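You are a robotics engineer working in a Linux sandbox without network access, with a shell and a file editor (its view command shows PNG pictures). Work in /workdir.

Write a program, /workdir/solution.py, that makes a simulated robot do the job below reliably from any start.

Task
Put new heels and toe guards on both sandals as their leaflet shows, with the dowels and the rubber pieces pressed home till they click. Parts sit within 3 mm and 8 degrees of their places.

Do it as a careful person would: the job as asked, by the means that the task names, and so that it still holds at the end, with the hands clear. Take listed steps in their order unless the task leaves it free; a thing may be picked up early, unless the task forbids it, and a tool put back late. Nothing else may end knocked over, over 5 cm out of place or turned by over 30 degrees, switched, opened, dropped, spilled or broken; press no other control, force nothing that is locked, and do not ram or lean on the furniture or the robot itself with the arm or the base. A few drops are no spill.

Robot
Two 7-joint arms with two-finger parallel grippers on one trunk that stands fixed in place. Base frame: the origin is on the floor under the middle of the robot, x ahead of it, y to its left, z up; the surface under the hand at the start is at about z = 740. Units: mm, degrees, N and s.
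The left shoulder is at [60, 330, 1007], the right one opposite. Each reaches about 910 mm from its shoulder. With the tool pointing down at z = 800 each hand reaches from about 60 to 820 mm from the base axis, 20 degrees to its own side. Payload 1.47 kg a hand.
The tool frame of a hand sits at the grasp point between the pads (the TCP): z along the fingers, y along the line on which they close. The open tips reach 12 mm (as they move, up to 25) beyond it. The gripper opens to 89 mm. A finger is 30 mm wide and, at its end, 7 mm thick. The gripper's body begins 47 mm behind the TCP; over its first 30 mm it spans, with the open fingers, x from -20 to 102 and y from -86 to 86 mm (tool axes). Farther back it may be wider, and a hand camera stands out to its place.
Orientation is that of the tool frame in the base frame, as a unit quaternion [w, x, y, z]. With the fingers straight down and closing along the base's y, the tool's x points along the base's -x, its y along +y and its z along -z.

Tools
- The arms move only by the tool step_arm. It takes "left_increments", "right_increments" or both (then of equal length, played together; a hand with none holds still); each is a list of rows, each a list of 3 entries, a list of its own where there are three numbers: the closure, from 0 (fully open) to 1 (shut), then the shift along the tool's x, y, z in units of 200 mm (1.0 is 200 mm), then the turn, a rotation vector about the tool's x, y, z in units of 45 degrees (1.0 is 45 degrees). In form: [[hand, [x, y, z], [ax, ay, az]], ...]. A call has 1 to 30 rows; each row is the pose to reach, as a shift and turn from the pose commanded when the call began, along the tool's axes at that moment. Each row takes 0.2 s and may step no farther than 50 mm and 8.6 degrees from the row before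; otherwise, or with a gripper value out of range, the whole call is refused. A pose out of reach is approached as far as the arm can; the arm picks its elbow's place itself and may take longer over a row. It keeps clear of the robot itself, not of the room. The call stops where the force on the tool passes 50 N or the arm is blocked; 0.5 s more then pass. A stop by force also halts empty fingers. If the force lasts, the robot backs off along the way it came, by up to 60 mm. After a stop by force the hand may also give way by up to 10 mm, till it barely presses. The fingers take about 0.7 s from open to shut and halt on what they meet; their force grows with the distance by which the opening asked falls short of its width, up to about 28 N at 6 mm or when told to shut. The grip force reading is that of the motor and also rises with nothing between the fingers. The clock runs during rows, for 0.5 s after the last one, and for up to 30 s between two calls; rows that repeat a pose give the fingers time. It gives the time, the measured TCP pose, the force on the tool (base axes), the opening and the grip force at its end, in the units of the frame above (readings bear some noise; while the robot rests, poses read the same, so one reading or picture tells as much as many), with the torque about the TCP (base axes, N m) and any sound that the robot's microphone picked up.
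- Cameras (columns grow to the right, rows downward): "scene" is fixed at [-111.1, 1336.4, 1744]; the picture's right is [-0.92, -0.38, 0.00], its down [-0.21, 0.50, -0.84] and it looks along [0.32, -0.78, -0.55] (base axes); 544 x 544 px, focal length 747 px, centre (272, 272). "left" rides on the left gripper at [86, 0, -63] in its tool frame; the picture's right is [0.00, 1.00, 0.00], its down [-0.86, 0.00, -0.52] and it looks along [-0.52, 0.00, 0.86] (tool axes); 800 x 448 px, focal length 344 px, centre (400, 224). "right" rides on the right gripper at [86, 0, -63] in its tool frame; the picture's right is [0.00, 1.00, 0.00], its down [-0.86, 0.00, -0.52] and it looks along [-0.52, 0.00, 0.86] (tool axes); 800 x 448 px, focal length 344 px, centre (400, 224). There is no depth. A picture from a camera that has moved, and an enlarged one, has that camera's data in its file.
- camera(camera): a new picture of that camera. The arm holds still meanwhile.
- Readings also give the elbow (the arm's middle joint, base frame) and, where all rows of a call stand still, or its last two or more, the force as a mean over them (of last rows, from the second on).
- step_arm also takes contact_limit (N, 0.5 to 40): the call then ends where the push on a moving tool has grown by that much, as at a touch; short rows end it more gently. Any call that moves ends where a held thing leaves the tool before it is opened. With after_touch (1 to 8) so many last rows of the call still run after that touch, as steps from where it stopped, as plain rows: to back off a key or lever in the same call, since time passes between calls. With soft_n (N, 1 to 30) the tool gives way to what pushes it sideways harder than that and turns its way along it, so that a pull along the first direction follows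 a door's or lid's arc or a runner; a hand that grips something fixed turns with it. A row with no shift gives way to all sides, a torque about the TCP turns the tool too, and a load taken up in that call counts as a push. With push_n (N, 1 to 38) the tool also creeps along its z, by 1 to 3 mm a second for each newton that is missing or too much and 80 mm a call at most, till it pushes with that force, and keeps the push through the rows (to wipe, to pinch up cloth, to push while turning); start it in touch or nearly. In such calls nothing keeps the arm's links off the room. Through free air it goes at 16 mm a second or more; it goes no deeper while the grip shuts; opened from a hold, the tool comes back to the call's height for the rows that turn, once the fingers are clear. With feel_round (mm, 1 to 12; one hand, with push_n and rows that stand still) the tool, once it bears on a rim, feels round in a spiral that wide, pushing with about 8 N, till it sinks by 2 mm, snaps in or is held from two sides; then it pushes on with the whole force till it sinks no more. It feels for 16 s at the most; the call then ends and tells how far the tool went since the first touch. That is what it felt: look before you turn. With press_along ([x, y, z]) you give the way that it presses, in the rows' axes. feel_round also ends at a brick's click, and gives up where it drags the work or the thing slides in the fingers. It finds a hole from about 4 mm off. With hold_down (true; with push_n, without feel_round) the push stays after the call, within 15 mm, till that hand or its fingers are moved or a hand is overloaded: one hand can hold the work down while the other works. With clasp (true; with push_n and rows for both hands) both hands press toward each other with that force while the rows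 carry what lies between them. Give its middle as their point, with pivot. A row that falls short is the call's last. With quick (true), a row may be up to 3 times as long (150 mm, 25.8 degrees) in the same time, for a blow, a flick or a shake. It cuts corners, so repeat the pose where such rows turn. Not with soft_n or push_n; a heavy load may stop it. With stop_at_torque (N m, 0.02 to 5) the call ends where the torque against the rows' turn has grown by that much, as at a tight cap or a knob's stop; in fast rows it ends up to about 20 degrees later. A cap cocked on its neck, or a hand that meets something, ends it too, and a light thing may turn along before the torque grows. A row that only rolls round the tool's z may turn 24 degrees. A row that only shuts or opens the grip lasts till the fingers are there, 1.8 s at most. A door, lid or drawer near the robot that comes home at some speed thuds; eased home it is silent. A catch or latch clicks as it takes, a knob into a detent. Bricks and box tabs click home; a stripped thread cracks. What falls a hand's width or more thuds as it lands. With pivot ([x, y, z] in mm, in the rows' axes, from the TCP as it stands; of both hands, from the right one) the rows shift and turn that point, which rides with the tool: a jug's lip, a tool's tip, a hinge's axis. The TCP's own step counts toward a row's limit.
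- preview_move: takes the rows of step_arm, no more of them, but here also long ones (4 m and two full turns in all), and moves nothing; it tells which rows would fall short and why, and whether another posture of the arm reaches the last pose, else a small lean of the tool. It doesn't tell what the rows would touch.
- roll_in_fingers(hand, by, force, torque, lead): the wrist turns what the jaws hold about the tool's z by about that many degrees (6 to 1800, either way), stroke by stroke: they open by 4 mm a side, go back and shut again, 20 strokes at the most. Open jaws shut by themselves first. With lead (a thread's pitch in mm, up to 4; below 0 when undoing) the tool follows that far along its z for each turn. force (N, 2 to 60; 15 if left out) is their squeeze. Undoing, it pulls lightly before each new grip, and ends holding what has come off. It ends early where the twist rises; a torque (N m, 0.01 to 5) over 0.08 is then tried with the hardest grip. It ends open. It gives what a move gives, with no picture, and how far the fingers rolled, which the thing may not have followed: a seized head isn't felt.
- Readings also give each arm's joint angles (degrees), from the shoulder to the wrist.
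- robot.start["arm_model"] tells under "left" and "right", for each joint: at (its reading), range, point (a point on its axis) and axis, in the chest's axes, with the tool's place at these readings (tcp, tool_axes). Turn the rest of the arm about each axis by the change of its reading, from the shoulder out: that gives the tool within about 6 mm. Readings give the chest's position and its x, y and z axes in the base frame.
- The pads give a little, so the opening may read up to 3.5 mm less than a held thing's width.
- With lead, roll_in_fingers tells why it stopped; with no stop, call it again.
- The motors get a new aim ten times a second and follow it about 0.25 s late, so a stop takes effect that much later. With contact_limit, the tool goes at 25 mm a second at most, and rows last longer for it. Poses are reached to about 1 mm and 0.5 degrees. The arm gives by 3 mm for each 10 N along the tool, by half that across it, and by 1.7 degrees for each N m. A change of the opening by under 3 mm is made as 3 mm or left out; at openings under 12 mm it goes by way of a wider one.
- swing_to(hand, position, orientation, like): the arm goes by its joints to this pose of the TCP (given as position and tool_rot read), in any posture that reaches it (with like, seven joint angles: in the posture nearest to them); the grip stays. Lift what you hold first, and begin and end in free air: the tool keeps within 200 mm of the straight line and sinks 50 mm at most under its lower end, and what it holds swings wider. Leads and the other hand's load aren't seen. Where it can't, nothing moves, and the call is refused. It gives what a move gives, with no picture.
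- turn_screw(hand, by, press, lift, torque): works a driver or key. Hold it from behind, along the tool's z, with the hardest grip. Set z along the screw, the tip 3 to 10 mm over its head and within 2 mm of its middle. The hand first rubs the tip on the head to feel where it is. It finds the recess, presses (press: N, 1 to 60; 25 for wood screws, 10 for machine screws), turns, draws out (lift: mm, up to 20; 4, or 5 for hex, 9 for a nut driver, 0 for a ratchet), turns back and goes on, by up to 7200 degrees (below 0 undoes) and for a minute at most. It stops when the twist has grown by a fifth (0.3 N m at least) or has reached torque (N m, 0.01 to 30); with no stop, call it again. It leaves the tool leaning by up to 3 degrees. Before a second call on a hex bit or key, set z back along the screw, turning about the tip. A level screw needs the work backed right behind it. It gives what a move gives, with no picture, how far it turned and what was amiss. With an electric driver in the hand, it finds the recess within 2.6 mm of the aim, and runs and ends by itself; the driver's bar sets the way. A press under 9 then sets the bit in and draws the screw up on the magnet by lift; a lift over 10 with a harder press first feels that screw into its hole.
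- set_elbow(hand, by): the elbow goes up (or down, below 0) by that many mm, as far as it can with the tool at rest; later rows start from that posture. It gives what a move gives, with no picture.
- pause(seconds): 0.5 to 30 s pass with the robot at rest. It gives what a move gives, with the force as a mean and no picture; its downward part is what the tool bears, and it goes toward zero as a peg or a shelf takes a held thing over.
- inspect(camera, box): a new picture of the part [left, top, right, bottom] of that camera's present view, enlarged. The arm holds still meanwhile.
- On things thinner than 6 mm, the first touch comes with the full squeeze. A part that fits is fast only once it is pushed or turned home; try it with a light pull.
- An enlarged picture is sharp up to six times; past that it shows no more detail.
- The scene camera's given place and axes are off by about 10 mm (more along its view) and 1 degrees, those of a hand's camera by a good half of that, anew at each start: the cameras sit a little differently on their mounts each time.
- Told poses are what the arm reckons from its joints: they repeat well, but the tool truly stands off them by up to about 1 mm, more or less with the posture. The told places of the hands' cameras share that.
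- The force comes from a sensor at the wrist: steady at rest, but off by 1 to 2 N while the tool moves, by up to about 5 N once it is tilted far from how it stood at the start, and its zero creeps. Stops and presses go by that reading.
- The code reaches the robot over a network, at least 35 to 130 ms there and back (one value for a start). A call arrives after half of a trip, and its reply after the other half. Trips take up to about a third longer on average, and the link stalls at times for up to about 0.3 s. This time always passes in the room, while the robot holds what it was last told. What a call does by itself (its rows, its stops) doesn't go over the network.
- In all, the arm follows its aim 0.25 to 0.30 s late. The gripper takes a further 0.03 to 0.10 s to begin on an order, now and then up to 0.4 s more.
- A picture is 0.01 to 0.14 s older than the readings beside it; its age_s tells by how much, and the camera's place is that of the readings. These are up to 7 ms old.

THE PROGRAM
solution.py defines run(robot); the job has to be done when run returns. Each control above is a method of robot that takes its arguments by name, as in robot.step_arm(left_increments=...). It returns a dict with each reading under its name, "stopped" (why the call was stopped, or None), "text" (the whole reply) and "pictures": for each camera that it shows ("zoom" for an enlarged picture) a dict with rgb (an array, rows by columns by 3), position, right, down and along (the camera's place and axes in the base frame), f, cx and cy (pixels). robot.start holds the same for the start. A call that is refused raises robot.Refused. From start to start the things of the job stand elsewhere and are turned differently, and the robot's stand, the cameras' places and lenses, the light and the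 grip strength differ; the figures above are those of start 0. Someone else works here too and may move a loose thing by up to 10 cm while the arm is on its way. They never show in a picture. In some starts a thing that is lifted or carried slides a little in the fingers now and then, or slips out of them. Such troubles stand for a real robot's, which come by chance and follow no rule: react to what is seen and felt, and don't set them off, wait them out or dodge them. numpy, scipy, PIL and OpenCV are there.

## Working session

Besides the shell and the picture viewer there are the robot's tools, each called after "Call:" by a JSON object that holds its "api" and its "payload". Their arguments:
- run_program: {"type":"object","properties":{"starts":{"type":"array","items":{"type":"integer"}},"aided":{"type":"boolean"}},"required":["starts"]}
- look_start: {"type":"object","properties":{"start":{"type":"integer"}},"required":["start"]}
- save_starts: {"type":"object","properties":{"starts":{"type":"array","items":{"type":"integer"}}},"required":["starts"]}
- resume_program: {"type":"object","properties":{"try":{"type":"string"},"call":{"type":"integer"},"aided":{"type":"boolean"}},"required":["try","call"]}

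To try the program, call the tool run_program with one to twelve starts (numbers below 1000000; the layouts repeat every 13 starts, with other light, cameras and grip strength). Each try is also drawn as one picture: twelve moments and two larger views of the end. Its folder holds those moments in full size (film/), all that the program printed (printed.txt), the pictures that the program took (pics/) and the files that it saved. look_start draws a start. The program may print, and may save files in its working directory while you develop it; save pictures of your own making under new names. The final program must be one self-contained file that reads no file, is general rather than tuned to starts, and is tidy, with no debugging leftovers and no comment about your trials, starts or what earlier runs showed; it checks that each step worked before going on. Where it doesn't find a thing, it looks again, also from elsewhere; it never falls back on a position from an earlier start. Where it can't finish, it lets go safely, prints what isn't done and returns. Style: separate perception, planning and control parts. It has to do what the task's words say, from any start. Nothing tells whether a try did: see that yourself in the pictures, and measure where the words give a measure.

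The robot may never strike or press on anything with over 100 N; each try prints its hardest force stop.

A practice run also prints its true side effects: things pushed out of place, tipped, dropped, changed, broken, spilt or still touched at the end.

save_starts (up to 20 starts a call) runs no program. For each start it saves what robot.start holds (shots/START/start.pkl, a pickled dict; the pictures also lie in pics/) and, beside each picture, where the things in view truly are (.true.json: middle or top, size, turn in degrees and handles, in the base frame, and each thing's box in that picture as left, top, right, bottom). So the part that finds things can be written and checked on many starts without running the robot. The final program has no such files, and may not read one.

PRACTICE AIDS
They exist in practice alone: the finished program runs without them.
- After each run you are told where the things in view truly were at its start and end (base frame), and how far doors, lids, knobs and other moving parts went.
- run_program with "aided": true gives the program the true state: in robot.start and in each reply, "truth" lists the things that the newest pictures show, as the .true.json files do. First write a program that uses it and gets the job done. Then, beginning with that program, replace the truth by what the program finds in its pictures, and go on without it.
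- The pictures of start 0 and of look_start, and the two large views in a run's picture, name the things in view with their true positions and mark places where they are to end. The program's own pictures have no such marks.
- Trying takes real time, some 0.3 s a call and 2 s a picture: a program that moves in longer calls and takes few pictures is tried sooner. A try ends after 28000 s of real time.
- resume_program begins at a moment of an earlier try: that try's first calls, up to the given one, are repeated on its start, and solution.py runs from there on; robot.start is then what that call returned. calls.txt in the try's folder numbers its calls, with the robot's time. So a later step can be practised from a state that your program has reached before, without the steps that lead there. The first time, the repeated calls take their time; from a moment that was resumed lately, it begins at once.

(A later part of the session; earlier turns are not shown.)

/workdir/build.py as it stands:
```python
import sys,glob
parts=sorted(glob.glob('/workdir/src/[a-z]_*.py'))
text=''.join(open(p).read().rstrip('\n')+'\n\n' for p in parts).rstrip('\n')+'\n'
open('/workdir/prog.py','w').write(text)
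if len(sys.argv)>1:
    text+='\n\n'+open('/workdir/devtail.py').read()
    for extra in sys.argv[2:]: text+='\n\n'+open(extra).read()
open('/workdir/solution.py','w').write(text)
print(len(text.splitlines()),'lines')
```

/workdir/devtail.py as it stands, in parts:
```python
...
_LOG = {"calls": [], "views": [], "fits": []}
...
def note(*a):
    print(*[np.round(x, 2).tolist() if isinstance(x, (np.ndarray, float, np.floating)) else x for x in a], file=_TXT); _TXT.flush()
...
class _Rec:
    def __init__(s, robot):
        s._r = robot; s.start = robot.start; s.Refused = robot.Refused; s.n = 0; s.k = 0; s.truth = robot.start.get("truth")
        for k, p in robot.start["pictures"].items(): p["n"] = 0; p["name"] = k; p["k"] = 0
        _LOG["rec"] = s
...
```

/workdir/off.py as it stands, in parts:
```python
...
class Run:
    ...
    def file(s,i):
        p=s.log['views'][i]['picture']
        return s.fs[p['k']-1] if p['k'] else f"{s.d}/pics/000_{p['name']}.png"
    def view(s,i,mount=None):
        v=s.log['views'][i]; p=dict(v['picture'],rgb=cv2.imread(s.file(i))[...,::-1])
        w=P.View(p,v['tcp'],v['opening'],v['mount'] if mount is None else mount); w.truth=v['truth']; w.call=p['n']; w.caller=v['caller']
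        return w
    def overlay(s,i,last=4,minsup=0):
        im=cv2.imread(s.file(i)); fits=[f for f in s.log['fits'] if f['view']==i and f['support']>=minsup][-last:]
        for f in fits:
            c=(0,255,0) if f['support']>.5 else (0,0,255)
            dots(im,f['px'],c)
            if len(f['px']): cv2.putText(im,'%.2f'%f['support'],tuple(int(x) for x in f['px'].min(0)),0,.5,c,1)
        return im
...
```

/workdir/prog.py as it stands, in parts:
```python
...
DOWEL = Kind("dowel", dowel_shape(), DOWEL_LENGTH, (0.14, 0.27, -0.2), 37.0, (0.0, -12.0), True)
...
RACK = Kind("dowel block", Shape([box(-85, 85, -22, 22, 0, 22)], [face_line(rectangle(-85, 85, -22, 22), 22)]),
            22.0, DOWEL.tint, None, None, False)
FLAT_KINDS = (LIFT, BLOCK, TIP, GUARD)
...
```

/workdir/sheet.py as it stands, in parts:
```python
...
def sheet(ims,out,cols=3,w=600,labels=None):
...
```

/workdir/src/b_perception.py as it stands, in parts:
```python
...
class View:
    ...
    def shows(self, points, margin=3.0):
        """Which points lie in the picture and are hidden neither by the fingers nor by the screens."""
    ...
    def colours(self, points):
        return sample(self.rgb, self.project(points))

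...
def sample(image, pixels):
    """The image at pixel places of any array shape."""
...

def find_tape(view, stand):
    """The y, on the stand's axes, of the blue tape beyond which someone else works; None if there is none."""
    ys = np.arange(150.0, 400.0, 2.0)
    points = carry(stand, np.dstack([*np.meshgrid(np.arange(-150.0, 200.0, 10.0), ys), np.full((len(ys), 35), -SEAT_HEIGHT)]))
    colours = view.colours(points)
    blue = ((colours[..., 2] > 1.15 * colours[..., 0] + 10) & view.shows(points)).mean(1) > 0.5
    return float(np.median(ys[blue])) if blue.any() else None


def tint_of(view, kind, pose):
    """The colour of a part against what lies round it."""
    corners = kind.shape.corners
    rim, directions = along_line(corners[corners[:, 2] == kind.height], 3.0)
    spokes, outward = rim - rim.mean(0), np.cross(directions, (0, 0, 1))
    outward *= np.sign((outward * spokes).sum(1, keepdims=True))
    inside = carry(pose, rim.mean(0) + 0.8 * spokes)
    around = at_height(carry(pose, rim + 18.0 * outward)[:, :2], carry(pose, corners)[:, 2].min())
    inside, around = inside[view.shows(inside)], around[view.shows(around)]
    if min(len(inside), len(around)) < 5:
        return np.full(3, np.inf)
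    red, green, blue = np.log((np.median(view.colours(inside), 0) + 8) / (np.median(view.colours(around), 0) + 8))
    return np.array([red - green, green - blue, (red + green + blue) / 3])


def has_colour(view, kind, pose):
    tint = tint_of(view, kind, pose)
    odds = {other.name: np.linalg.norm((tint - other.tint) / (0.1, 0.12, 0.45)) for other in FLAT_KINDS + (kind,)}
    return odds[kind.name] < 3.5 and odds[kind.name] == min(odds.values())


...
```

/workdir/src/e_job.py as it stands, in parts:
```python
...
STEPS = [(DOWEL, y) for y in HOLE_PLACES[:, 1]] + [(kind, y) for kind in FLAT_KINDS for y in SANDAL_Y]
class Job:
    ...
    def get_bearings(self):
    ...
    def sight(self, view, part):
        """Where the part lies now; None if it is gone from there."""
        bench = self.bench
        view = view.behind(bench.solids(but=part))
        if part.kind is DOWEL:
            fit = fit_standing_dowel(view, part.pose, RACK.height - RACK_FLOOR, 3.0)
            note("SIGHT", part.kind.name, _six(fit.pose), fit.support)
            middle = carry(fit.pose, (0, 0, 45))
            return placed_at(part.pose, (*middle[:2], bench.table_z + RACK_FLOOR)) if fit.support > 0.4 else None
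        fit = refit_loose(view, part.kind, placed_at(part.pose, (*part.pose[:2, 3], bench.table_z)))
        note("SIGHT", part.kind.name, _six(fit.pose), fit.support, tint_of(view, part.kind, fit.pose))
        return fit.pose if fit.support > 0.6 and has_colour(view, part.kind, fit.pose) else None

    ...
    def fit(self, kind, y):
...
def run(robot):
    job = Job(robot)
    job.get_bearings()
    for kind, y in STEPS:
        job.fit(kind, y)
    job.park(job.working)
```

```bash
cd /workdir && awk '/DOWELS/{f=1} f' runs/013_start0/trace.txt | cut -c1-200 | sed -n '1,48p'; echo ...; grep -v '#' runs/013_start0/trace.txt | tail -42 | cut -c1-220
```

```text
DOWELS [0.7, 0.89, 0.72, 0.79]
PLAN dowel 71.0 left [247.26, -46.17, 745.22, 0.0, 0.0, 73.0] (array([0., 0., 0.]), np.float64(89.96990567623196)) 0.0 False
   #34 l 20 87.7 [245.8, -50.2, 876.9] F [0.4, 0.0, -0.1] w 25.5 j7 -43.5 
   #35 camera {'camera': 'left'}
SIGHT dowel [247.18, -46.61, 744.94, -0.9, 0.22, 72.99] 0.79
   #36 l 1 88.7 [245.9, -50.3, 877.1] F [0.3, 0.0, 0.0] w 25.5 j7 -43.5 
   #37 l 15 92.3 [246.4, -49.9, 806.9] F [0.2, 0.0, 0.1] w 25.5 j7 -44.0 
   #38 l 1 93.3 [246.4, -50.0, 807.0] F [0.1, 0.4, 0.2] w 10.1 j7 -43.9 
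   #39 l 3 94.5 [246.1, -49.7, 832.5] F [0.2, -0.2, -0.1] w 10.1 j7 -43.7 
   #40 l 15 98.2 [380.3, 71.7, 915.7] F [0.4, -0.2, -0.2] w 10.1 j7 -49.9 
   #41 camera {'camera': 'left'}
HELD [0.52, -0.65, -0.43, 0.54, -0.38, 0.0] 0.84 TARGET [0.2, 0.22, 0.0, 0.0, 0.0, -0.0] 0.97
   #42 l 7 100.3 [379.5, 56.5, 886.1] F [0.3, 0.1, 0.3] w 10.1 j7 -48.9 
GOAL [379.25, 56.68, 865.45, 127.16, -127.21, 0.9] entry z 877.45
   #43 l 8 102.2 [379.3, 56.7, 874.2] F [0.0, 0.1, 1.5] w 10.1 j7 -49.2 ['stopped in row 7 (left hand): the force on the tool changed by as much as was asked; the commanded pose now li']
   #44 l 1 103.0 [379.4, 56.7, 873.3] F [-0.5, 0.6, 3.5] w 10.1 j7 -49.2 
   #45 l 1 104.1 [379.5, 56.3, 871.3] F [0.9, 1.8, 4.5] w 10.1 j7 -49.3 
   #46 l 1 105.1 [379.5, 56.5, 871.0] F [0.5, 0.6, 5.5] w 10.1 j7 -49.5 
   #47 l 1 105.9 [379.4, 56.6, 870.1] F [-0.1, 1.4, 8.6] w 10.1 j7 -49.5 
   #48 l 1 106.7 [379.4, 56.7, 869.6] F [-0.1, 0.4, 9.9] w 10.1 j7 -49.6 
   #49 l 1 107.5 [379.9, 56.2, 866.7] F [0.4, -0.7, 7.8] w 10.1 j7 -49.3 
   #50 l 1 108.4 [379.8, 56.4, 865.0] F [0.2, -0.3, 8.6] w 10.1 j7 -49.3 ['heard: snap']
END True -0.45 8.3
   #51 l 3 109.6 [379.7, 56.4, 865.0] F [0.1, -0.6, 0.4] w 10.1 j7 -49.3 
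   #52 l 1 110.6 [379.7, 56.5, 864.9] F [0.0, -0.3, 0.0] w 19.6 j7 -49.3 
   #53 l 4 112.0 [379.3, 56.6, 915.3] F [-0.1, -0.7, 0.1] w 19.6 j7 -48.4 
PLAN dowel 49.0 left [260.41, -3.14, 745.22, 0.0, 0.0, 73.0] (array([0., 0., 0.]), np.float64(89.96990567623196)) 0.0 False
   #54 l 13 115.3 [259.5, -7.4, 876.8] F [0.2, 0.2, 0.1] w 25.5 j7 -47.6 
   #55 camera {'camera': 'left'}
SIGHT dowel [260.39, -3.51, 744.97, -0.67, 0.56, 73.0] 0.8
   #56 l 1 116.3 [259.5, -7.4, 876.8] F [0.1, -0.2, -0.4] w 25.5 j7 -47.6 
   #57 l 15 119.9 [259.5, -7.1, 806.8] F [0.2, 0.3, 0.1] w 25.5 j7 -47.6 
   #58 l 1 120.9 [259.5, -7.1, 806.8] F [0.4, 0.0, 0.0] w 10.1 j7 -47.6 
   #59 l 3 122.1 [259.2, -6.5, 831.7] F [0.4, 0.1, -0.1] w 10.1 j7 -47.6 
   #60 l 14 125.7 [380.3, 49.2, 914.2] F [0.1, 0.1, 0.0] w 10.1 j7 -47.9 
   #61 camera {'camera': 'left'}
HELD [-0.23, -0.09, -0.19, 0.86, 0.02, -0.0] 0.77 TARGET [0.22, 0.19, 0.0, 0.0, 0.0, -0.0] 0.97
   #62 l 7 127.9 [379.3, 34.8, 884.5] F [0.1, 0.2, 0.2] w 10.1 j7 -46.3 
GOAL [379.14, 34.65, 864.98, -127.07, 126.76, -0.96] entry z 876.98
   #63 l 8 129.8 [379.1, 34.0, 872.9] F [0.6, -0.4, 0.9] w 10.1 j7 -46.4 ['stopped in row 7 (left hand): the force on the tool changed by as much as was asked; the commanded pose now li']
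   #64 l 1 130.6 [379.2, 33.9, 872.5] F [-0.4, 0.5, 3.7] w 10.1 j7 -46.4 
   #65 l 1 131.4 [379.2, 34.4, 871.7] F [-1.3, -0.4, 5.0] w 10.1 j7 -46.7 
   #66 l 1 132.2 [379.3, 34.1, 870.8] F [-0.9, 0.0, 4.9] w 10.1 j7 -46.5 
   #67 l 1 133.1 [378.8, 34.8, 869.5] F [-1.1, 0.0, 7.7] w 10.1 j7 -47.0 
   #68 l 1 133.9 [379.3, 34.5, 868.9] F [-2.3, 1.0, 10.1] w 10.1 j7 -46.8 
   #69 l 1 134.7 [379.3, 33.9, 868.1] F [-1.5, 0.9, 12.5] w 10.1 j7 -46.0 
   #70 l 1 135.5 [378.8, 34.2, 864.7] F [0.3, -1.3, 8.3] w 10.1 j7 -46.1 ['heard: snap']
END True -0.28 8.1
...
SIGHT dowel [260.39, -3.51, 744.97, -0.67, 0.56, 73.0] 0.8
HELD [-0.23, -0.09, -0.19, 0.86, 0.02, -0.0] 0.77 TARGET [0.22, 0.19, 0.0, 0.0, 0.0, -0.0] 0.97
GOAL [379.14, 34.65, 864.98, -127.07, 126.76, -0.96] entry z 876.98
END True -0.28 8.1
PLAN dowel -49.0 left [273.57, 39.9, 745.22, 0.0, 0.0, 73.0] (array([0., 0., 0.]), np.float64(89.96990567623196)) 0.0 False
SIGHT dowel [273.57, 39.41, 744.93, -0.9, 0.83, 73.0] 0.83
HELD [-0.34, -0.12, -0.07, 0.7, -0.07, -0.0] 0.79 TARGET [0.02, -0.28, 0.0, 0.0, 0.0, -0.0] 0.96
GOAL [378.87, -63.22, 865.57, -126.92, 126.82, -1.0] entry z 877.57
END True -0.37 9.2
PLAN dowel -71.0 left [286.73, 82.93, 745.22, 0.0, 0.0, 73.0] (array([0., 0., 0.]), np.float64(89.96990567623196)) 0.0 False
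SIGHT dowel [286.36, 82.52, 744.9, -0.52, 1.22, 72.99] 0.84
HELD [-0.34, -0.2, -0.05, 0.42, -0.01, -0.0] 0.77 TARGET [0.04, 0.13, 0.0, 0.0, 0.0, -0.0] 0.96
GOAL [379.02, -85.59, 864.95, -127.29, 126.99, -0.68] entry z 876.95
END True -0.65 9.8
PLAN heel lift 60.0 left [375.82, 204.64, 740.22, 0.0, 0.0, 1.2] (array([0., 0., 0.]), np.float64(89.96990567623196)) 0.0 False
SIGHT heel lift [376.72, 204.97, 740.22, 0.0, 0.0, 1.23] 0.88 [0.3199999928474426, 0.41999998688697815, 0.3100000023841858]
TROUBLE the heel lift is no longer where it was
STOCK heel lift [([375.9, 204.6, 1.2], 0.91), ([287.5, 222.2, -85.6], 0.88)] 0
STOCK heel block [([554.1, 139.3, -68.4], 0.95), ([454.0, 161.6, 166.5], 0.94)] 0
STOCK heel tip [] 2
STOCK toe guard [] 2
PLAN heel lift 60.0 left [375.91, 204.62, 740.22, 0.0, 0.0, 1.16] (array([0., 0., 0.]), np.float64(89.96990567623196)) 0.0 False
SIGHT heel lift [376.37, 204.89, 740.22, 0.0, 0.0, 1.28] 0.86 [0.2800000011920929, 0.4300000071525574, 0.28999999165534973]
TROUBLE the heel lift is no longer where it was
STOCK heel lift [([376.0, 204.6, 1.4], 0.92), ([287.7, 222.3, -85.6], 0.88)] 0
STOCK heel block [([454.1, 161.6, 166.7], 0.94), ([554.2, 139.3, -68.4], 0.94)] 0
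STOCK heel tip [] 2
STOCK toe guard [] 2
PLAN heel lift 60.0 left [376.01, 204.65, 740.22, 0.0, 0.0, 1.38] (array([0., 0., 0.]), np.float64(89.96990567623196)) 0.0 False
SIGHT heel lift [376.53, 204.76, 740.22, 0.0, 0.0, 1.26] 0.87 [0.28999999165534973, 0.4300000071525574, 0.28999999165534973]
TROUBLE the heel lift is no longer where it was
STOCK heel lift [([376.1, 204.6, 1.5], 0.91), ([287.7, 222.3, -85.5], 0.88)] 0
STOCK heel block [([554.3, 139.3, -68.4], 0.95), ([454.2, 161.6, 166.6], 0.95)] 0
STOCK heel tip [] 2
STOCK toe guard [] 2
PLAN heel lift 60.0 left [376.06, 204.64, 740.22, 0.0, 0.0, 1.45] (array([0., 0., 0.]), np.float64(89.96990567623196)) 0.0 False
SIGHT heel lift [376.54, 204.84, 740.22, 0.0, 0.0, 1.24] 0.88 [0.3400000035762787, 0.41999998688697815, 0.3199999928474426]
TROUBLE the heel lift is no longer where it was
STOCK heel lift [([376.2, 204.7, 1.2], 0.91), ([287.9, 222.3, -85.6], 0.88)] 0
STOCK heel block [([454.3, 161.7, 166.6], 0.94), ([554.3, 139.4, -68.4], 0.94)] 0
STOCK heel tip [] 2
STOCK toe guard [] 2
```

```bash
cd /workdir && cat > vw.py <<'E'
"""vw.py run [caller-substring or indices] -> sheet of overlays in /tmp/o.png"""
from off import *
r=Run(sys.argv[1])
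if len(sys.argv)==2:
    for i,v in enumerate(r.log['views']): print(i,v['picture']['n'],v['picture']['name'],v['caller'][-3:-1],end=' | ')
    sys.exit()
ids=[]
for a in sys.argv[2].split(','):
    ids+= [int(a)] if a.lstrip('-').isdigit() else [i for i,v in enumerate(r.log['views']) if a in v['caller']]
last=int(sys.argv[3]) if len(sys.argv)>3 else 3
cols=int(sys.argv[4]) if len(sys.argv)>4 else 2
ims=[r.overlay(i%r.n,last) if last else cv2.imread(r.file(i%r.n)) for i in ids]
sheet(ims,'/tmp/o.png',min(cols,len(ims)),800 if cols<=2 else 1600//cols,[str(i) for i in ids])
E
cat sheet.py; python3 vw.py 013_start0; python3 vw.py 013_start0 16,17,23,24 1
```

```text
import sys,cv2,numpy as np
def sheet(ims,out,cols=3,w=600,labels=None):
    ts=[]
    for i,im in enumerate(ims):
        h=int(w*.56)
        s=min(w/im.shape[1],h/im.shape[0])
        t=np.zeros((h,w,3),np.uint8); r=cv2.resize(im,None,fx=s,fy=s,interpolation=cv2.INTER_AREA); t[:r.shape[0],:r.shape[1]]=r[:h,:w]
        cv2.putText(t,str(labels[i] if labels else i),(4,16),0,.55,(0,255,0),2); ts.append(t)
    while len(ts)%cols: ts.append(np.zeros_like(ts[0]))
    cv2.imwrite(out,np.vstack([np.hstack(ts[i:i+cols]) for i in range(0,len(ts),cols)]))
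if __name__=='__main__':
    fs=sys.argv[4:]
    sheet([cv2.imread(f) for f in fs],sys.argv[1],int(sys.argv[2]),int(sys.argv[3]),[f.split('/')[-1][:-4] for f in fs])
0 0 left ['run', 'get_bearings'] | 1 3 right ['get_bearings', 'calibrate'] | 2 5 right ['get_bearings', 'calibrate'] | 3 7 right ['get_bearings', 'calibrate'] | 4 9 right ['get_bearings', 'calibrate'] | 5 11 right ['get_bearings', 'calibrate'] | 6 13 right ['get_bearings', 'calibrate'] | 7 15 right ['survey_side', 'look_down'] | 8 18 left ['get_bearings', 'calibrate'] | 9 20 left ['get_bearings', 'calibrate'] | 10 22 left ['get_bearings', 'calibrate'] | 11 24 left ['get_bearings', 'calibrate'] | 12 26 left ['get_bearings', 'calibrate'] | 13 28 left ['get_bearings', 'calibrate'] | 14 30 left ['survey_side', 'look_down'] | 15 33 left ['survey_rack', 'look_down'] | 16 35 left ['fit', 'take'] | 17 41 left ['fit', 'set_on'] | 18 55 left ['fit', 'take'] | 19 61 left ['fit', 'set_on'] | 20 75 left ['fit', 'take'] | 21 81 left ['fit', 'set_on'] | 22 96 left ['fit', 'take'] | 23 102 left ['fit', 'set_on'] | 24 117 left ['fit', 'take'] | 25 122 left ['survey_side', 'look_down'] | 26 125 left ['fit', 'take'] | 27 130 left ['survey_side', 'look_down'] | 28 133 left ['fit', 'take'] | 29 138 left ['survey_side', 'look_down'] | 30 141 left ['fit', 'take'] | 31 146 left ['survey_side', 'look_down'] | 
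```

View /tmp/o.png

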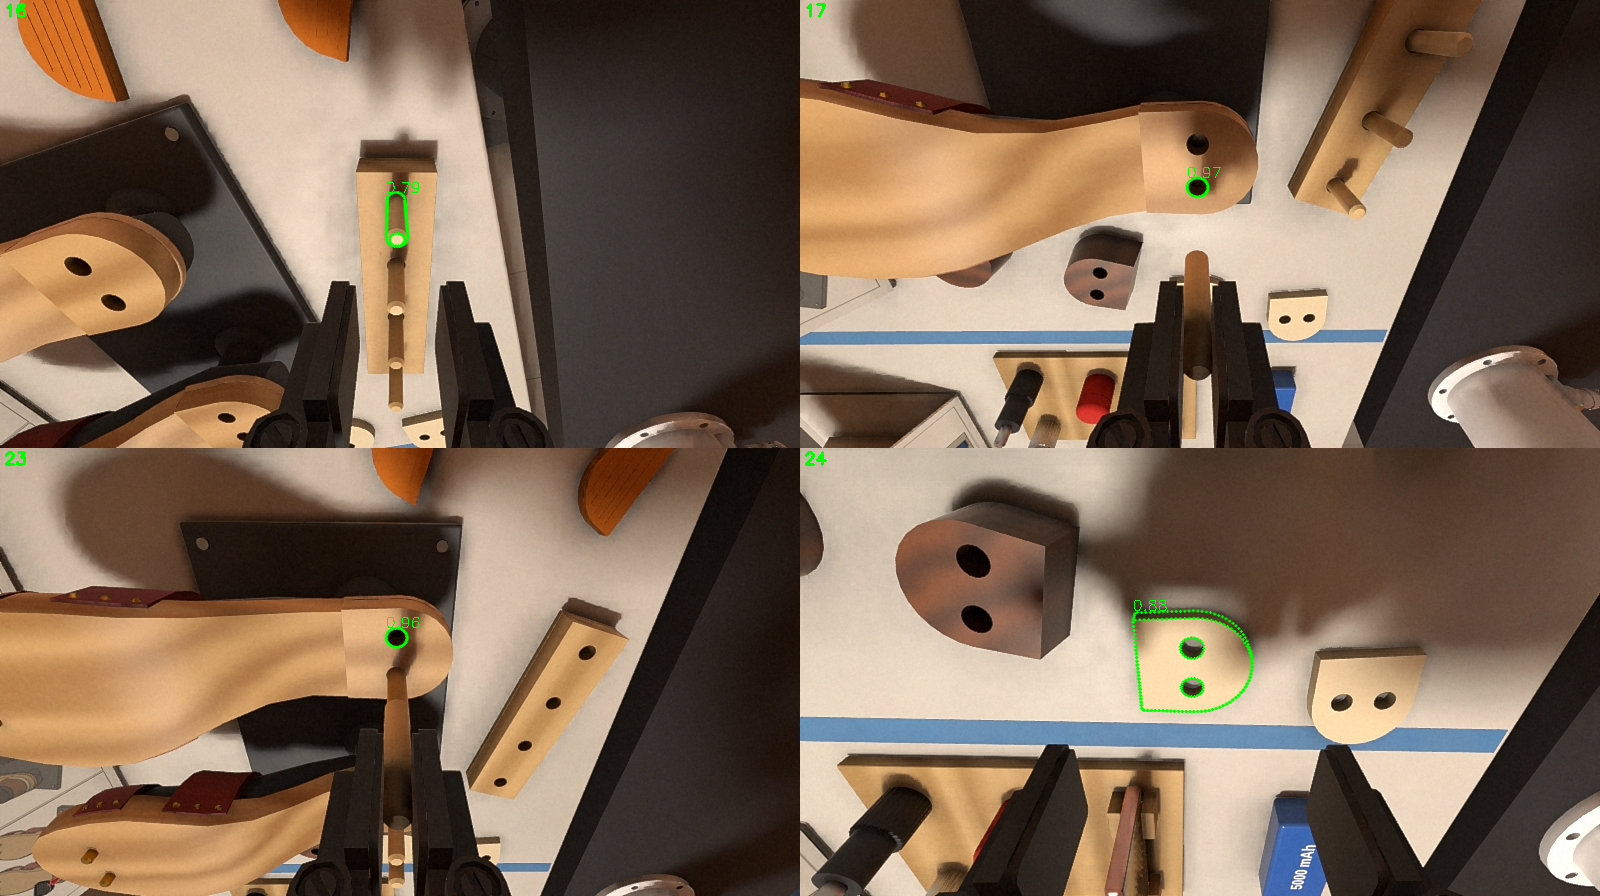

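```bash
cd /workdir && python3 - <<'E'
p='src/b_perception.py'; s=open(p).read()
old=s[s.index('    inside, around = inside[view.shows(inside)]'):s.index('    return np.array([red - green')]
new='''    inside, around = view.colours(inside[view.shows(inside)]), view.colours(around[view.shows(around)])
    around = around[~is_blue(around)]
    if min(len(inside), len(around)) < 5:
        return np.full(3, np.inf)
    red, green, blue = np.log((np.median(inside, 0) + 8) / (np.median(around, 0) + 8))
'''
s=s.replace(old,new)
s=s.replace('''    colours = view.colours(points)
    blue = ((colours[..., 2] > 1.15 * colours[..., 0] + 10) & view.shows(points)).mean(1) > 0.5
''','''    blue = (is_blue(view.colours(points)) & view.shows(points)).mean(1) > 0.5
''')
s=s.replace('''def find_tape(view, stand):''','''def is_blue(colours):
    return colours[..., 2] > 1.15 * colours[..., 0] + 10


def find_tape(view, stand):''')
open(p,'w').write(s)
p='src/e_job.py'; s=open(p).read()
s=s.replace("return fit.pose if fit.support > 0.6 and has_colour(view, part.kind, fit.pose) else None","return fit.pose if fit.support > 0.6 else None")
s=s.replace('''    job.get_bearings()
    for kind, y in STEPS:
        job.fit(kind, y)
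''','''    job.get_bearings()
    for kind, y in STEPS:
        checkpoint(job)
        job.fit(kind, y)
''')
open(p,'w').write(s)
E
cat >> devtail.py <<'E'
def _freeze(o):
    if isinstance(o, Kind): return ("__kind", o.name)
    if isinstance(o, _Rec): return ("__robot",)
    if isinstance(o, (Arm, Bench, Part, Reach, Job)): return ("__obj", id(o), type(o).__name__, {k: _freeze(v) for k, v in o.__dict__.items() if k != "readings"})
    if isinstance(o, list): return [_freeze(x) for x in o]
    if isinstance(o, dict): return {k: _freeze(v) for k, v in o.items()}
    return o
def _thaw(o, robot, readings, seen):
    if isinstance(o, tuple) and o and isinstance(o[0], str):
        if o[0] == "__kind": return {k.name: k for k in (DOWEL, RACK) + FLAT_KINDS}[o[1]]
        if o[0] == "__robot": return robot
        if o[0] == "__obj":
            if o[1] not in seen:
                x = seen[o[1]] = object.__new__(globals()[o[2]])
                x.__dict__.update({k: _thaw(v, robot, readings, seen) for k, v in o[3].items()})
                if o[2] == "Arm": x.readings = readings
            return seen[o[1]]
    if isinstance(o, list): return [_thaw(x, robot, readings, seen) for x in o]
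    if isinstance(o, dict): return {k: _thaw(v, robot, readings, seen) for k, v in o.items()}
    return o
def checkpoint(job):
    n = _LOG["rec"].n
    _LOG.setdefault("checkpoints", {})[n] = _freeze(job); note("CHECKPOINT", n)
def restore(robot, folder, n):
    robot.n = n
    return _thaw(_pickle.load(open("/workdir/runs/%s/log.pkl" % folder, "rb"))["checkpoints"][n], robot, dict(robot.start), {})
E
sed -i 's/for k, p in robot.start\["pictures"\].items()/for k, p in robot.start.get("pictures", {}).items()/' devtail.py
python3 build.py dev; grep -n "colours(\|sample(" src/b_perception.py | head -20; python3 - <<'E'
import sys; sys.path.insert(0,'/workdir')
from off import *
r=Run('013_start0'); v=r.view(24); f=[f for f in r.log['fits'] if f['view']==24][-1]
print(P.tint_of(v,P.LIFT,f['pose']))
print(P.sample(v.rgb,np.zeros((0,2))).shape)
E
```

```text
1403 lines
57:    def colours(self, points):
58:        return sample(self.rgb, self.project(points))
67:def sample(image, pixels):
101:    field = edge_field(sample(smooth, pixels)) * view.shows(plane)[..., None]
134:    field = sample(view.field, pixels)
144:    profile = sum(sample(view.rgb, line + side * tangents[:, None]) for side in (-1.5, -0.5, 0.5, 1.5)) / 4
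270:    blue = (is_blue(view.colours(points)) & view.shows(points)).mean(1) > 0.5
282:    inside, around = view.colours(inside[view.shows(inside)]), view.colours(around[view.shows(around)])
[ 0.06  0.12 -0.03]
(0, 3)
```

Call:
{"api": "run_program", "payload": {"starts": [0], "aided": true}}

```text
start 0: the program ran to its end; ended at 506 s after 297 calls; force stops 0; side effects: none; picture: runs/014_start0/film.png
truly, at the start (base frame, mm): heel lift middle [288.0, 224.0, 744.0], turned -175.0 degrees; heel block middle [456.0, 162.0, 755.0], turned 76.0 degrees; heel lift middle [375.0, 205.0, 744.0], turned -89.0 degrees; heel block middle [554.0, 141.0, 755.0], turned -158.0 degrees; dowel middle [287.0, 84.0, 773.0], turned -107.0 degrees; dowel middle [274.0, 41.0, 773.0], turned -107.0 degrees; heel tip middle [467.0, -194.0, 745.0], turned 81.0 degrees; toe guard middle [254.0, -150.0, 745.0], turned -116.0 degrees; dowel middle [261.0, -3.0, 773.0], turned -107.0 degrees; dowel middle [248.0, -46.0, 773.0], turned -107.0 degrees; heel tip middle [565.0, -199.0, 745.0], turned 15.0 degrees; toe guard middle [377.0, -165.0, 745.0], turned -108.0 degrees; sandal leaflet middle [730.0, -22.0, 873.0], turned -91.0 degrees; dowel block middle [267.0, 19.0, 751.0], turned -107.0 degrees; phone middle [410.0, 350.0, 779.0], turned -90.0 degrees; foam cover middle [480.0, 315.0, 766.0], turned -90.0 degrees
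truly, at the end (base frame, mm): heel lift middle [378.0, -69.0, 819.0], turned -92.0 degrees; heel block middle [378.0, 51.0, 830.0], turned -92.0 degrees; heel lift middle [313.0, -38.0, 744.0], turned -5.0 degrees; heel block middle [378.0, -69.0, 838.0], turned -94.0 degrees; dowel middle [379.0, -81.0, 831.0], turned -90.0 degrees; dowel middle [380.0, -59.0, 831.0], turned -90.0 degrees; heel tip middle [379.0, 50.0, 859.0], turned -101.0 degrees; dowel middle [328.0, 76.0, 745.0], turned 165.0 degrees; dowel middle [381.0, 61.0, 831.0], turned -80.0 degrees; heel tip middle [379.0, -70.0, 859.0], turned -94.0 degrees; toe guard middle [560.0, 50.0, 858.0], turned -90.0 degrees; phone middle [410.0, 350.0, 779.0], turned -90.0 degrees; battery pack middle [300.0, 350.0, 751.0], turned -90.0 degrees; microphone middle [480.0, 395.0, 786.0], turned -90.0 degrees; foam cover middle [480.0, 315.0, 766.0], turned -90.0 degrees; ring light base middle [440.0, 550.0, 756.0], turned -90.0 degrees
calls 297 real 403
```

```bash
cd /workdir && awk '/PLAN heel lift/{f=1} f' runs/014_start0/trace.txt | sed -e "s/'stopped in row \([0-9]*\).*force on the tool changed.*/touch \1/" -e 's/np.float64//' -e 's/array//' | cut -c1-170 | sed -n '1,125p'
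```

```text
PLAN heel lift 60.0 left [376.09, 204.41, 740.21, 0.0, 0.0, 1.18] (([0., 0., 0.]), (89.92602251867139)) 0.0 False
   #130 l 18 221.4 [373.7, 203.8, 833.3] F [0.3, 0.0, 0.1] w 71.7 j7 -65.1 
   #131 camera {'camera': 'left'}
SIGHT heel lift [376.38, 204.86, 740.21, 0.0, 0.0, 1.22] 0.89 [0.07999999821186066, 0.12999999523162842, -0.019999999552965164]
   #132 l 1 222.5 [375.0, 204.3, 833.3] F [0.6, -0.1, 0.1] w 71.7 j7 -65.2 
   #133 l 15 226.1 [374.2, 204.3, 763.1] F [0.1, 0.2, 0.4] w 71.7 j7 -67.8 
   #134 l 1 227.6 [374.2, 204.4, 763.1] F [0.3, -0.1, 0.4] w 55.7 j7 -67.8 
   #135 l 3 228.9 [374.2, 204.4, 788.0] F [0.5, -0.2, 0.5] w 55.7 j7 -66.5 
   #136 l 14 232.3 [377.1, 93.5, 906.7] F [0.3, -0.1, 0.1] w 55.7 j7 -53.5 
   #137 camera {'camera': 'left'}
TOPS [[4.42, 9.55, 43.63], [0.4, -14.55, 43.92]] [0.75, 0.58]
HELD [-0.93, -0.21, -0.24, 0.16, 0.1, -0.05] 0.87 TARGET [2.41, -2.5, 0.0, 0.0, 0.0, -9.46] 0.58
   #138 l 10 235.1 [380.6, 47.5, 890.1] F [0.3, -0.5, 0.1] w 55.7 j7 -58.5 
GOAL [380.75, 47.14, 838.34, 116.13, -137.17, 0.08] entry z 882.34
   #139 l 19 236.6 [380.5, 46.2, 883.1] F [0.5, 0.0, 0.6] w 55.7 j7 -58.4 [touch 5
   #140 l 1 237.4 [380.4, 46.7, 883.0] F [0.2, 0.0, 3.7] w 55.7 j7 -58.8 
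   #141 l 1 238.2 [381.7, 47.3, 882.8] F [-0.1, -0.1, 4.9] w 55.7 j7 -58.9 
   #142 l 1 239.1 [382.0, 47.1, 882.6] F [0.3, 0.7, 8.3] w 55.7 j7 -58.8 
END False 44.26 8.2
   #143 l 3 240.3 [380.1, 46.8, 882.8] F [0.4, 0.1, 0.9] w 55.7 j7 -58.9 
   #144 l 1 241.3 [380.0, 46.8, 882.7] F [0.5, 0.0, 0.6] w 65.5 j7 -58.9 
   #145 l 4 242.7 [380.4, 46.5, 933.3] F [0.5, -0.2, 0.6] w 65.5 j7 -59.0 
CHECKPOINT 145
PLAN heel lift -60.0 left [287.72, 222.12, 740.21, 0.0, 0.0, -85.68] (([0., 0., 0.]), (179.9260225186714)) 1.5 False
   #146 l 15 246.5 [287.2, 218.8, 833.8] F [0.4, -0.1, 0.5] w 68.9 j7 -56.9 
   #147 camera {'camera': 'left'}
SIGHT heel lift [288.36, 222.75, 740.21, 0.0, 0.0, -85.45] 0.92 [0.09000000357627869, 0.1599999964237213, 0.029999999329447746]
   #148 l 1 247.5 [288.2, 218.9, 833.7] F [0.6, -0.1, 0.2] w 68.9 j7 -57.0 
   #149 l 15 251.2 [288.3, 218.9, 763.9] F [0.3, 0.1, 0.3] w 68.9 j7 -57.4 
   #150 l 1 252.9 [288.1, 219.0, 763.9] F [0.4, -0.2, 0.5] w 52.4 j7 -56.9 
   #151 l 3 254.1 [288.0, 219.2, 789.0] F [0.4, 0.1, 0.0] w 52.4 j7 -56.7 
   #152 l 23 259.3 [337.9, -71.7, 908.3] F [0.3, -0.2, 0.2] w 52.4 j7 58.9 
   #153 camera {'camera': 'left'}
TOPS [[0.8, 14.37, 43.42], [0.02, -10.9, 43.86]] [0.79, 0.86]
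HELD [0.44, -0.56, 0.05, -0.01, 0.35, -0.02] 0.85 TARGET [0.41, 1.74, 0.0, 0.0, 0.0, -1.75] 0.79
   #154 l 9 261.9 [383.0, -69.2, 891.5] F [0.5, -0.2, 0.1] w 52.4 j7 55.2 
GOAL [383.04, -68.8, 838.86, 179.91, -2.47, 0.41] entry z 882.86
   #155 l 19 266.6 [382.7, -69.6, 838.9] F [0.4, 0.1, 0.7] w 52.4 j7 57.6 [touch 19
   #156 l 1 267.4 [382.8, -69.7, 838.9] F [0.3, -0.3, 3.3] w 52.4 j7 57.5 
   #157 l 1 268.2 [382.8, -69.7, 838.9] F [-1.8, 0.9, 7.5] w 52.4 j7 57.5 
END False 0.04 7.4
   #158 l 3 269.4 [382.8, -69.6, 838.9] F [0.1, 0.0, 0.8] w 52.4 j7 57.6 
   #159 l 1 270.5 [382.7, -69.6, 838.9] F [0.2, 0.3, 0.4] w 62.4 j7 57.6 
   #160 l 4 271.9 [382.7, -69.5, 888.6] F [0.5, -0.1, 0.4] w 62.4 j7 55.3 
CHECKPOINT 160
PLAN heel block 60.0 left [454.14, 161.35, 740.21, 0.0, 0.0, 166.65] (([0., 0., 0.]), (89.92602251867139)) 0.0 False
   #161 l 22 277.4 [455.2, 160.7, 842.7] F [0.4, 0.0, 0.4] w 71.1 j7 100.4 
   #162 camera {'camera': 'left'}
SIGHT heel block [454.67, 162.2, 740.21, 0.0, 0.0, 166.21] 0.91 [0.36000001430511475, 0.2800000011920929, -0.9700000286102295]
   #163 l 1 278.4 [456.2, 161.0, 842.8] F [0.3, 0.1, -0.2] w 71.1 j7 99.8 
   #164 l 15 282.1 [455.6, 161.6, 772.6] F [0.2, -0.1, 0.5] w 71.1 j7 102.6 
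   #165 l 1 283.6 [455.5, 161.6, 772.5] F [0.3, -0.1, 0.1] w 52.9 j7 102.6 
   #166 l 3 284.9 [455.1, 160.7, 797.5] F [0.3, -0.1, -0.5] w 52.9 j7 101.5 
   #167 l 22 289.9 [399.2, 111.7, 940.1] F [0.5, -0.4, 0.2] w 52.9 j7 -15.3 
   #168 l 12 292.9 [378.1, 94.6, 916.2] F [0.4, 0.0, -0.3] w 52.9 j7 -54.7 
   #169 camera {'camera': 'left'}
TOPS [[4.3, 11.92, 35.73], [1.48, -14.07, 35.82]] [0.75, 0.45]
HELD [0.32, -0.11, -0.27, 0.34, -0.01, -0.02] 0.91 TARGET [2.89, -1.07, 0.0, 0.0, 0.0, -6.21] 0.45
   #170 l 10 295.7 [380.5, 48.9, 899.6] F [0.3, -0.2, -0.2] w 52.9 j7 -56.1 
GOAL [381.36, 49.31, 855.77, 120.01, -133.93, -0.03] entry z 891.77
   #171 l 16 299.0 [380.0, 48.8, 865.2] F [-0.7, 0.4, -0.4] w 52.9 j7 -55.4 [touch 14
   #172 l 1 299.9 [380.5, 48.7, 865.0] F [-4.2, 0.1, 4.1] w 52.9 j7 -55.7 
   #173 l 1 300.7 [380.6, 48.8, 864.3] F [-3.9, 1.0, 5.3] w 52.9 j7 -55.5 
   #174 l 1 301.5 [379.9, 49.2, 861.1] F [-3.7, -0.1, 3.8] w 52.9 j7 -55.1 
   #175 l 1 302.3 [379.9, 49.5, 860.5] F [-4.5, -0.4, 4.4] w 52.9 j7 -55.2 
   #176 l 1 303.1 [379.8, 49.3, 856.9] F [-5.7, 0.7, 4.4] w 52.9 j7 -55.0 
   #177 l 1 304.0 [379.6, 49.4, 855.6] F [-5.9, 0.9, 4.9] w 52.9 j7 -54.8 
   #178 l 1 304.8 [379.4, 49.3, 852.8] F [-5.5, 0.3, 4.1] w 52.9 j7 -54.7 
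END False -2.97 4.3
   #179 l 2 305.8 [379.6, 49.0, 852.6] F [-3.0, 1.6, -0.8] w 52.9 j7 -54.7 
   #180 l 1 306.8 [380.7, 48.5, 853.7] F [0.4, 0.2, 0.1] w 64.7 j7 -55.2 
   #181 l 4 308.2 [381.0, 49.1, 903.2] F [0.2, 0.0, -0.1] w 64.7 j7 -55.9 
CHECKPOINT 181
PLAN heel block -60.0 left [554.11, 138.99, 740.21, 0.0, 0.0, -68.45] (([-0.0129115 , -9.99999166, -0.        ]), (-0.07397748132860803)) 2.5 False
   #182 l 22 313.5 [505.8, 109.8, 939.6] F [0.5, -0.2, -0.1] w 68.9 j7 73.3 
   #183 l 15 317.1 [554.8, 134.6, 890.7] F [0.2, -0.1, -0.1] w 68.9 j7 123.7 
   #184 camera {'camera': 'left'}
SIGHT heel block [554.83, 139.38, 740.21, 0.0, 0.0, -68.29] 0.92 [0.3499999940395355, 0.23000000417232513, -0.7400000095367432]
   #185 l 1 318.2 [555.6, 134.9, 890.4] F [0.3, -0.1, 0.1] w 68.9 j7 123.6 
   #186 l 22 323.2 [555.9, 134.9, 785.0] F [0.3, 0.0, 0.1] w 68.9 j7 119.8 
   #187 l 2 324.2 [555.7, 135.4, 775.5] F [0.3, 0.1, -0.2] w 68.9 j7 119.4 
   #188 l 1 326.0 [555.6, 135.4, 775.8] F [0.5, 0.0, 0.1] w 49.6 j7 119.4 
   #189 l 3 327.2 [555.4, 135.0, 799.9] F [0.1, 0.2, -0.4] w 49.6 j7 120.3 
   #190 l 22 332.2 [500.2, 44.8, 939.7] F [0.3, 0.1, -0.6] w 49.6 j7 17.5 
   #191 l 22 337.3 [429.0, -71.8, 940.2] F [0.2, -0.1, -0.4] w 49.6 j7 -119.6 
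   #192 l 6 339.1 [427.6, -71.7, 919.7] F [0.5, 0.0, -0.2] w 49.6 j7 -118.2 
   #193 camera {'camera': 'left'}
TOPS [[-0.01, 12.25, 35.47], [-1.71, -10.1, 35.56]] [0.82, 0.79]
HELD [-0.19, -0.85, -0.03, 0.25, -0.35, -0.41] 0.88 TARGET [-0.86, 1.07, 0.0, 0.0, 0.0, -4.35] 0.79
   #194 l 10 341.9 [382.9, -69.8, 902.9] F [0.4, -0.1, -0.5] w 49.6 j7 -119.5 
GOAL [383.03, -69.43, 858.81, 5.85, 170.15, -1.19] entry z 894.81
   #195 l 16 346.0 [383.1, -70.5, 858.7] F [1.3, -0.3, 0.1] w 49.6 j7 -114.8 [touch 16
   #196 l 1 346.8 [383.4, -69.8, 858.5] F [0.8, 0.6, 3.1] w 49.6 j7 -114.8 
   #197 l 1 347.6 [383.4, -69.8, 858.5] F [0.3, 0.3, 5.3] w 49.6 j7 -114.9 
   #198 l 1 348.4 [383.4, -69.8, 858.5] F [0.4, 0.0, 8.1] w 49.6 j7 -114.9 
END False -0.31 8.6
   #199 l 3 349.7 [383.2, -69.8, 858.6] F [2.8, 0.4, 0.6] w 49.6 j7 -114.6 
   #200 l 1 350.7 [382.2, -70.2, 858.6] F [0.2, -0.1, -0.1] w 62.4 j7 -114.5 
   #201 l 4 352.1 [382.5, -70.0, 909.3] F [0.2, 0.1, 0.0] w 62.4 j7 -119.3 
CHECKPOINT 201
PLAN heel tip 60.0 right [466.74, -194.49, 740.28, 0.0, 0.0, 170.93] (([0., 0., 0.]), (-90.07397748132863)) 0.0 False
   #202 l 17 356.4 [279.5, 419.8, 1079.5] F [0.0, -0.1, 0.1] w 62.4 j7 -123.9 
   #203 r 19 361.0 [466.7, -194.5, 835.8] F [-0.9, -0.4, 0.7] w 66.1 j7 115.2 
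   #204 camera {'camera': 'right'}
SIGHT heel tip [466.6, -193.59, 740.28, 0.0, 0.0, 170.69] 0.96 [-0.009999999776482582, -0.029999999329447746, -1.2300000190734863]
   #205 r 1 362.0 [467.2, -193.0, 835.8] F [-0.9, -0.6, 0.6] w 66.1 j7 115.2 
   #206 r 15 365.7 [467.3, -193.4, 765.3] F [-0.8, -0.5, 0.5] w 66.1 j7 107.2 
   #207 r 1 367.2 [467.4, -193.5, 765.8] F [-1.4, -0.7, 3.1] w 47.6 j7 107.1 
   #208 r 3 368.4 [466.8, -193.2, 790.6] F [-0.7, -0.5, 0.1] w 47.6 j7 110.2 
   #209 r 22 373.5 [409.4, -62.7, 940.2] F [-0.8, -0.4, 0.5] w 47.6 j7 14.0 
   #210 r 15 377.1 [378.0, 5.4, 910.3] F [-0.8, -0.5, 0.4] w 47.6 j7 -44.5 
   #211 camera {'camera': 'right'}
TOPS [[2.57, 9.54, 5.88], [-0.84, -7.27, 5.85]] [0.69, 0.59]
HELD [-0.26, -0.07, -0.29, -0.34, 0.06, -0.17] 0.75 TARGET [0.86, 1.14, 0.0, 0.0, 0.0, -11.47] 0.59
   #212 r 10 379.9 [379.2, 51.5, 893.4] F [-1.0, -0.1, 0.6] w 49.3 j7 -31.5 
GOAL [380.7, 51.41, 879.09, -138.75, -114.41, -1.02] entry z 885.09
   #213 r 6 381.5 [379.8, 52.2, 884.9] F [-1.3, -0.3, 0.9] w 49.3 j7 -31.7 [touch 5
   #214 r 1 382.3 [379.9, 52.0, 884.8] F [-1.8, -0.2, 3.8] w 49.3 j7 -31.4 
   #215 r 1 383.1 [380.3, 52.0, 884.7] F [-1.3, -0.4, 6.6] w 49.3 j7 -31.3 
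   #216 r 1 383.9 [381.2, 51.5, 884.6] F [-1.8, -0.3, 9.3] w 49.3 j7 -31.5 
   #217 r 1 384.8 [381.4, 51.8, 884.5] F [-1.4, -1.0, 10.8] w 49.3 j7 -31.4 
   #218 r 1 385.6 [381.5, 51.6, 884.1] F [-1.7, -0.9, 13.6] w 49.3 j7 -31.7 
   #219 r 1 386.4 [381.0, 52.1, 883.8] F [-1.2, -1.0, 16.2] w 49.3 j7 -31.6 
   #220 r 1 387.3 [380.9, 52.5, 883.7] F [-1.3, -0.6, 18.9] w 49.3 j7 -31.0 
   #221 r 1 388.1 [380.9, 52.0, 883.3] F [-1.1, -0.9, 21.2] w 49.6 j7 -31.1 
```

View /workdir/runs/014_start0/film.png

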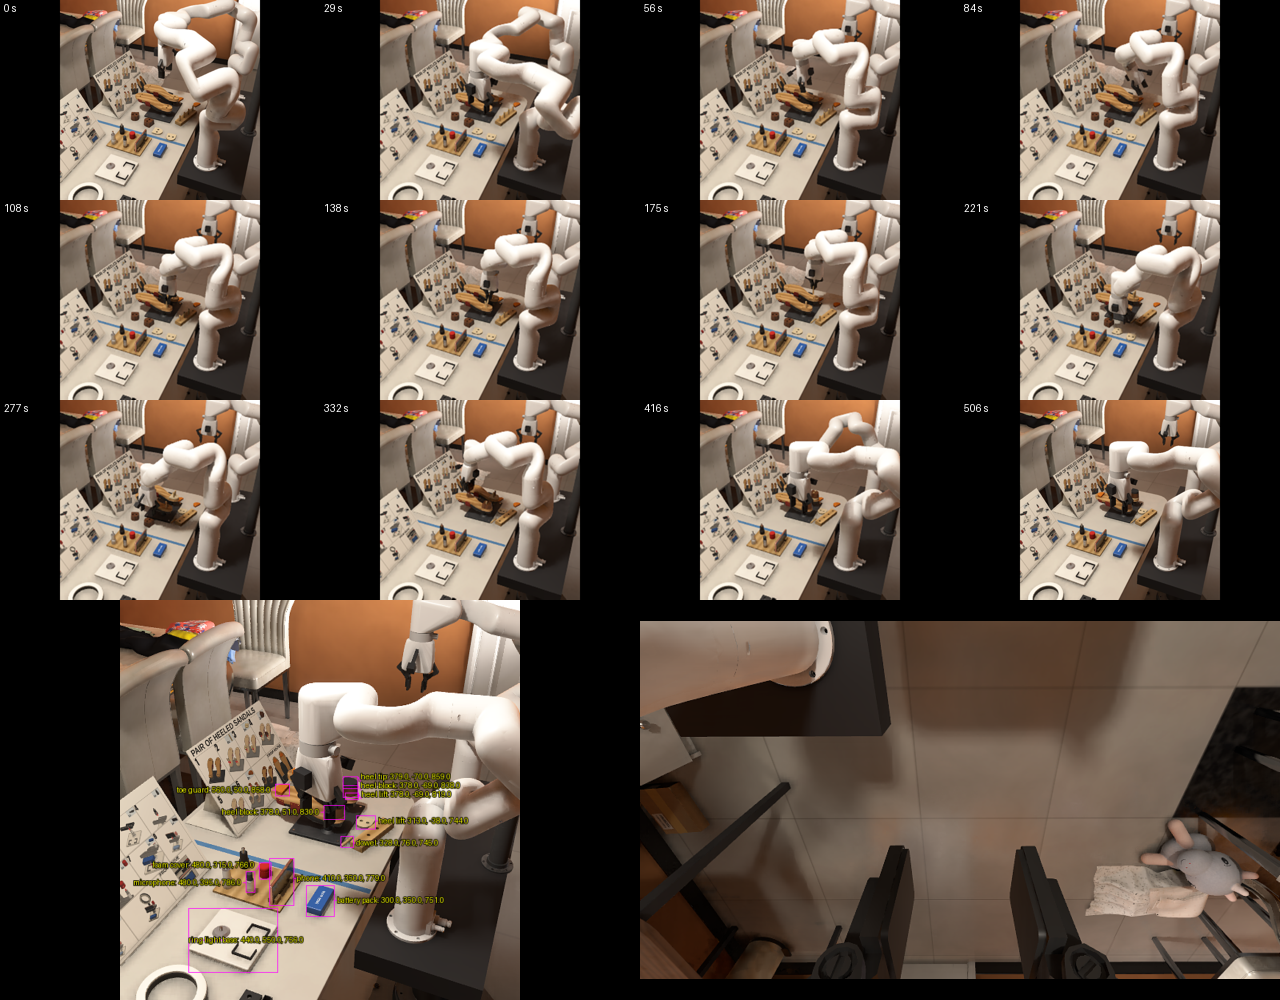

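```bash
cd /workdir && python3 vw.py 014_start0 set_on 2 3; awk '/DOWELS/{f=1} f' runs/014_start0/trace.txt | sed -e "s/'stopped in row \([0-9]*\).*force on the tool changed.*/touch \1/" -e 's/np.float64//' -e 's/array//' | cut -c1-170 | awk '/GOAL/{f=1} /CHECKPOINT/{f=0} /PLAN heel/{exit} f' | sed -n '1,32p'
```

```text
GOAL [379.24, 56.98, 865.89, -127.33, 127.16, -0.85] entry z 877.89
   #43 l 8 104.0 [379.5, 56.9, 874.0] F [0.5, 0.0, 0.1] w 10.1 j7 -49.6 [touch 6
   #44 l 1 105.1 [379.6, 56.9, 873.6] F [-1.0, 0.8, 3.1] w 10.1 j7 -49.6 
   #45 l 1 105.9 [379.2, 56.5, 872.9] F [1.0, 0.1, 4.6] w 10.1 j7 -48.4 
   #46 l 1 106.7 [379.5, 56.7, 871.5] F [0.0, 0.4, 4.6] w 10.1 j7 -49.2 
   #47 l 1 107.5 [379.3, 56.7, 870.5] F [-0.5, 1.4, 8.1] w 10.1 j7 -49.0 
   #48 l 1 108.4 [379.4, 56.8, 870.0] F [-0.9, 1.1, 10.1] w 10.1 j7 -48.9 
   #49 l 1 109.2 [379.4, 56.9, 869.5] F [-0.9, 0.2, 11.6] w 10.1 j7 -49.0 
   #50 l 1 110.0 [379.4, 56.9, 865.9] F [-0.1, -1.0, 8.1] w 10.1 j7 -49.2 ['heard: snap']
END True 0.01 7.8
   #51 l 3 111.2 [379.6, 56.7, 865.8] F [1.0, -1.1, -2.0] w 10.1 j7 -49.1 
   #52 l 1 112.2 [379.5, 56.8, 866.6] F [0.3, -0.2, 0.2] w 19.6 j7 -49.1 
   #53 l 4 113.7 [379.0, 57.1, 916.6] F [0.3, -0.1, -0.2] w 19.6 j7 -48.6 
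GOAL [379.18, 32.46, 865.15, -126.69, 126.52, 0.75] entry z 877.15
   #67 l 8 137.3 [378.2, 32.4, 885.1] F [-2.3, 0.1, 0.9] w 9.5 j7 -45.7 [touch 2
   #68 l 1 138.1 [379.0, 31.8, 884.2] F [-4.6, 0.3, 4.0] w 9.5 j7 -45.7 
   #69 l 1 138.9 [378.4, 32.0, 882.5] F [-5.5, 0.1, 4.6] w 9.5 j7 -45.8 
   #70 l 1 139.8 [379.0, 32.1, 881.6] F [-6.5, 0.6, 5.5] w 9.5 j7 -45.4 
   #71 l 1 140.6 [378.7, 32.2, 879.0] F [-5.8, -0.2, 5.7] w 9.5 j7 -45.5 
   #72 l 1 141.4 [378.7, 32.4, 878.2] F [-6.8, -0.2, 6.1] w 10.1 j7 -45.6 
   #73 l 1 142.2 [378.5, 31.7, 876.1] F [-7.4, 0.3, 7.1] w 10.1 j7 -45.5 
   #74 l 1 143.1 [378.7, 31.8, 874.8] F [-7.8, 0.1, 7.1] w 10.1 j7 -45.5 
   #75 l 1 143.9 [378.3, 32.7, 871.7] F [-6.9, -0.3, 6.6] w 10.1 j7 -45.5 
   #76 l 1 144.7 [378.1, 32.4, 870.4] F [-8.0, 0.2, 7.7] w 10.1 j7 -45.4 
   #77 l 1 145.5 [377.6, 31.9, 867.3] F [-8.8, -0.9, 6.7] w 10.1 j7 -45.7 
   #78 l 1 146.3 [377.6, 32.1, 866.5] F [-9.1, -0.2, 7.8] w 10.1 j7 -45.7 
   #79 l 1 147.1 [377.9, 31.8, 863.4] F [-9.9, -1.0, 6.4] w 10.1 j7 -45.7 
   #80 l 1 148.0 [377.8, 31.8, 861.7] F [-9.9, -0.8, 7.5] w 10.1 j7 -45.6 
END False -3.45 8.1
   #81 l 3 149.2 [376.0, 32.3, 861.6] F [-4.7, 0.5, 1.6] w 10.1 j7 -45.5 
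   #82 l 1 151.5 [374.3, 32.3, 861.8] F [0.3, 0.1, 0.0] w 19.6 j7 -45.3 ['heard: thud']
   #83 l 4 152.9 [379.0, 32.2, 912.8] F [0.2, -0.1, -0.2] w 19.6 j7 -45.9 
```

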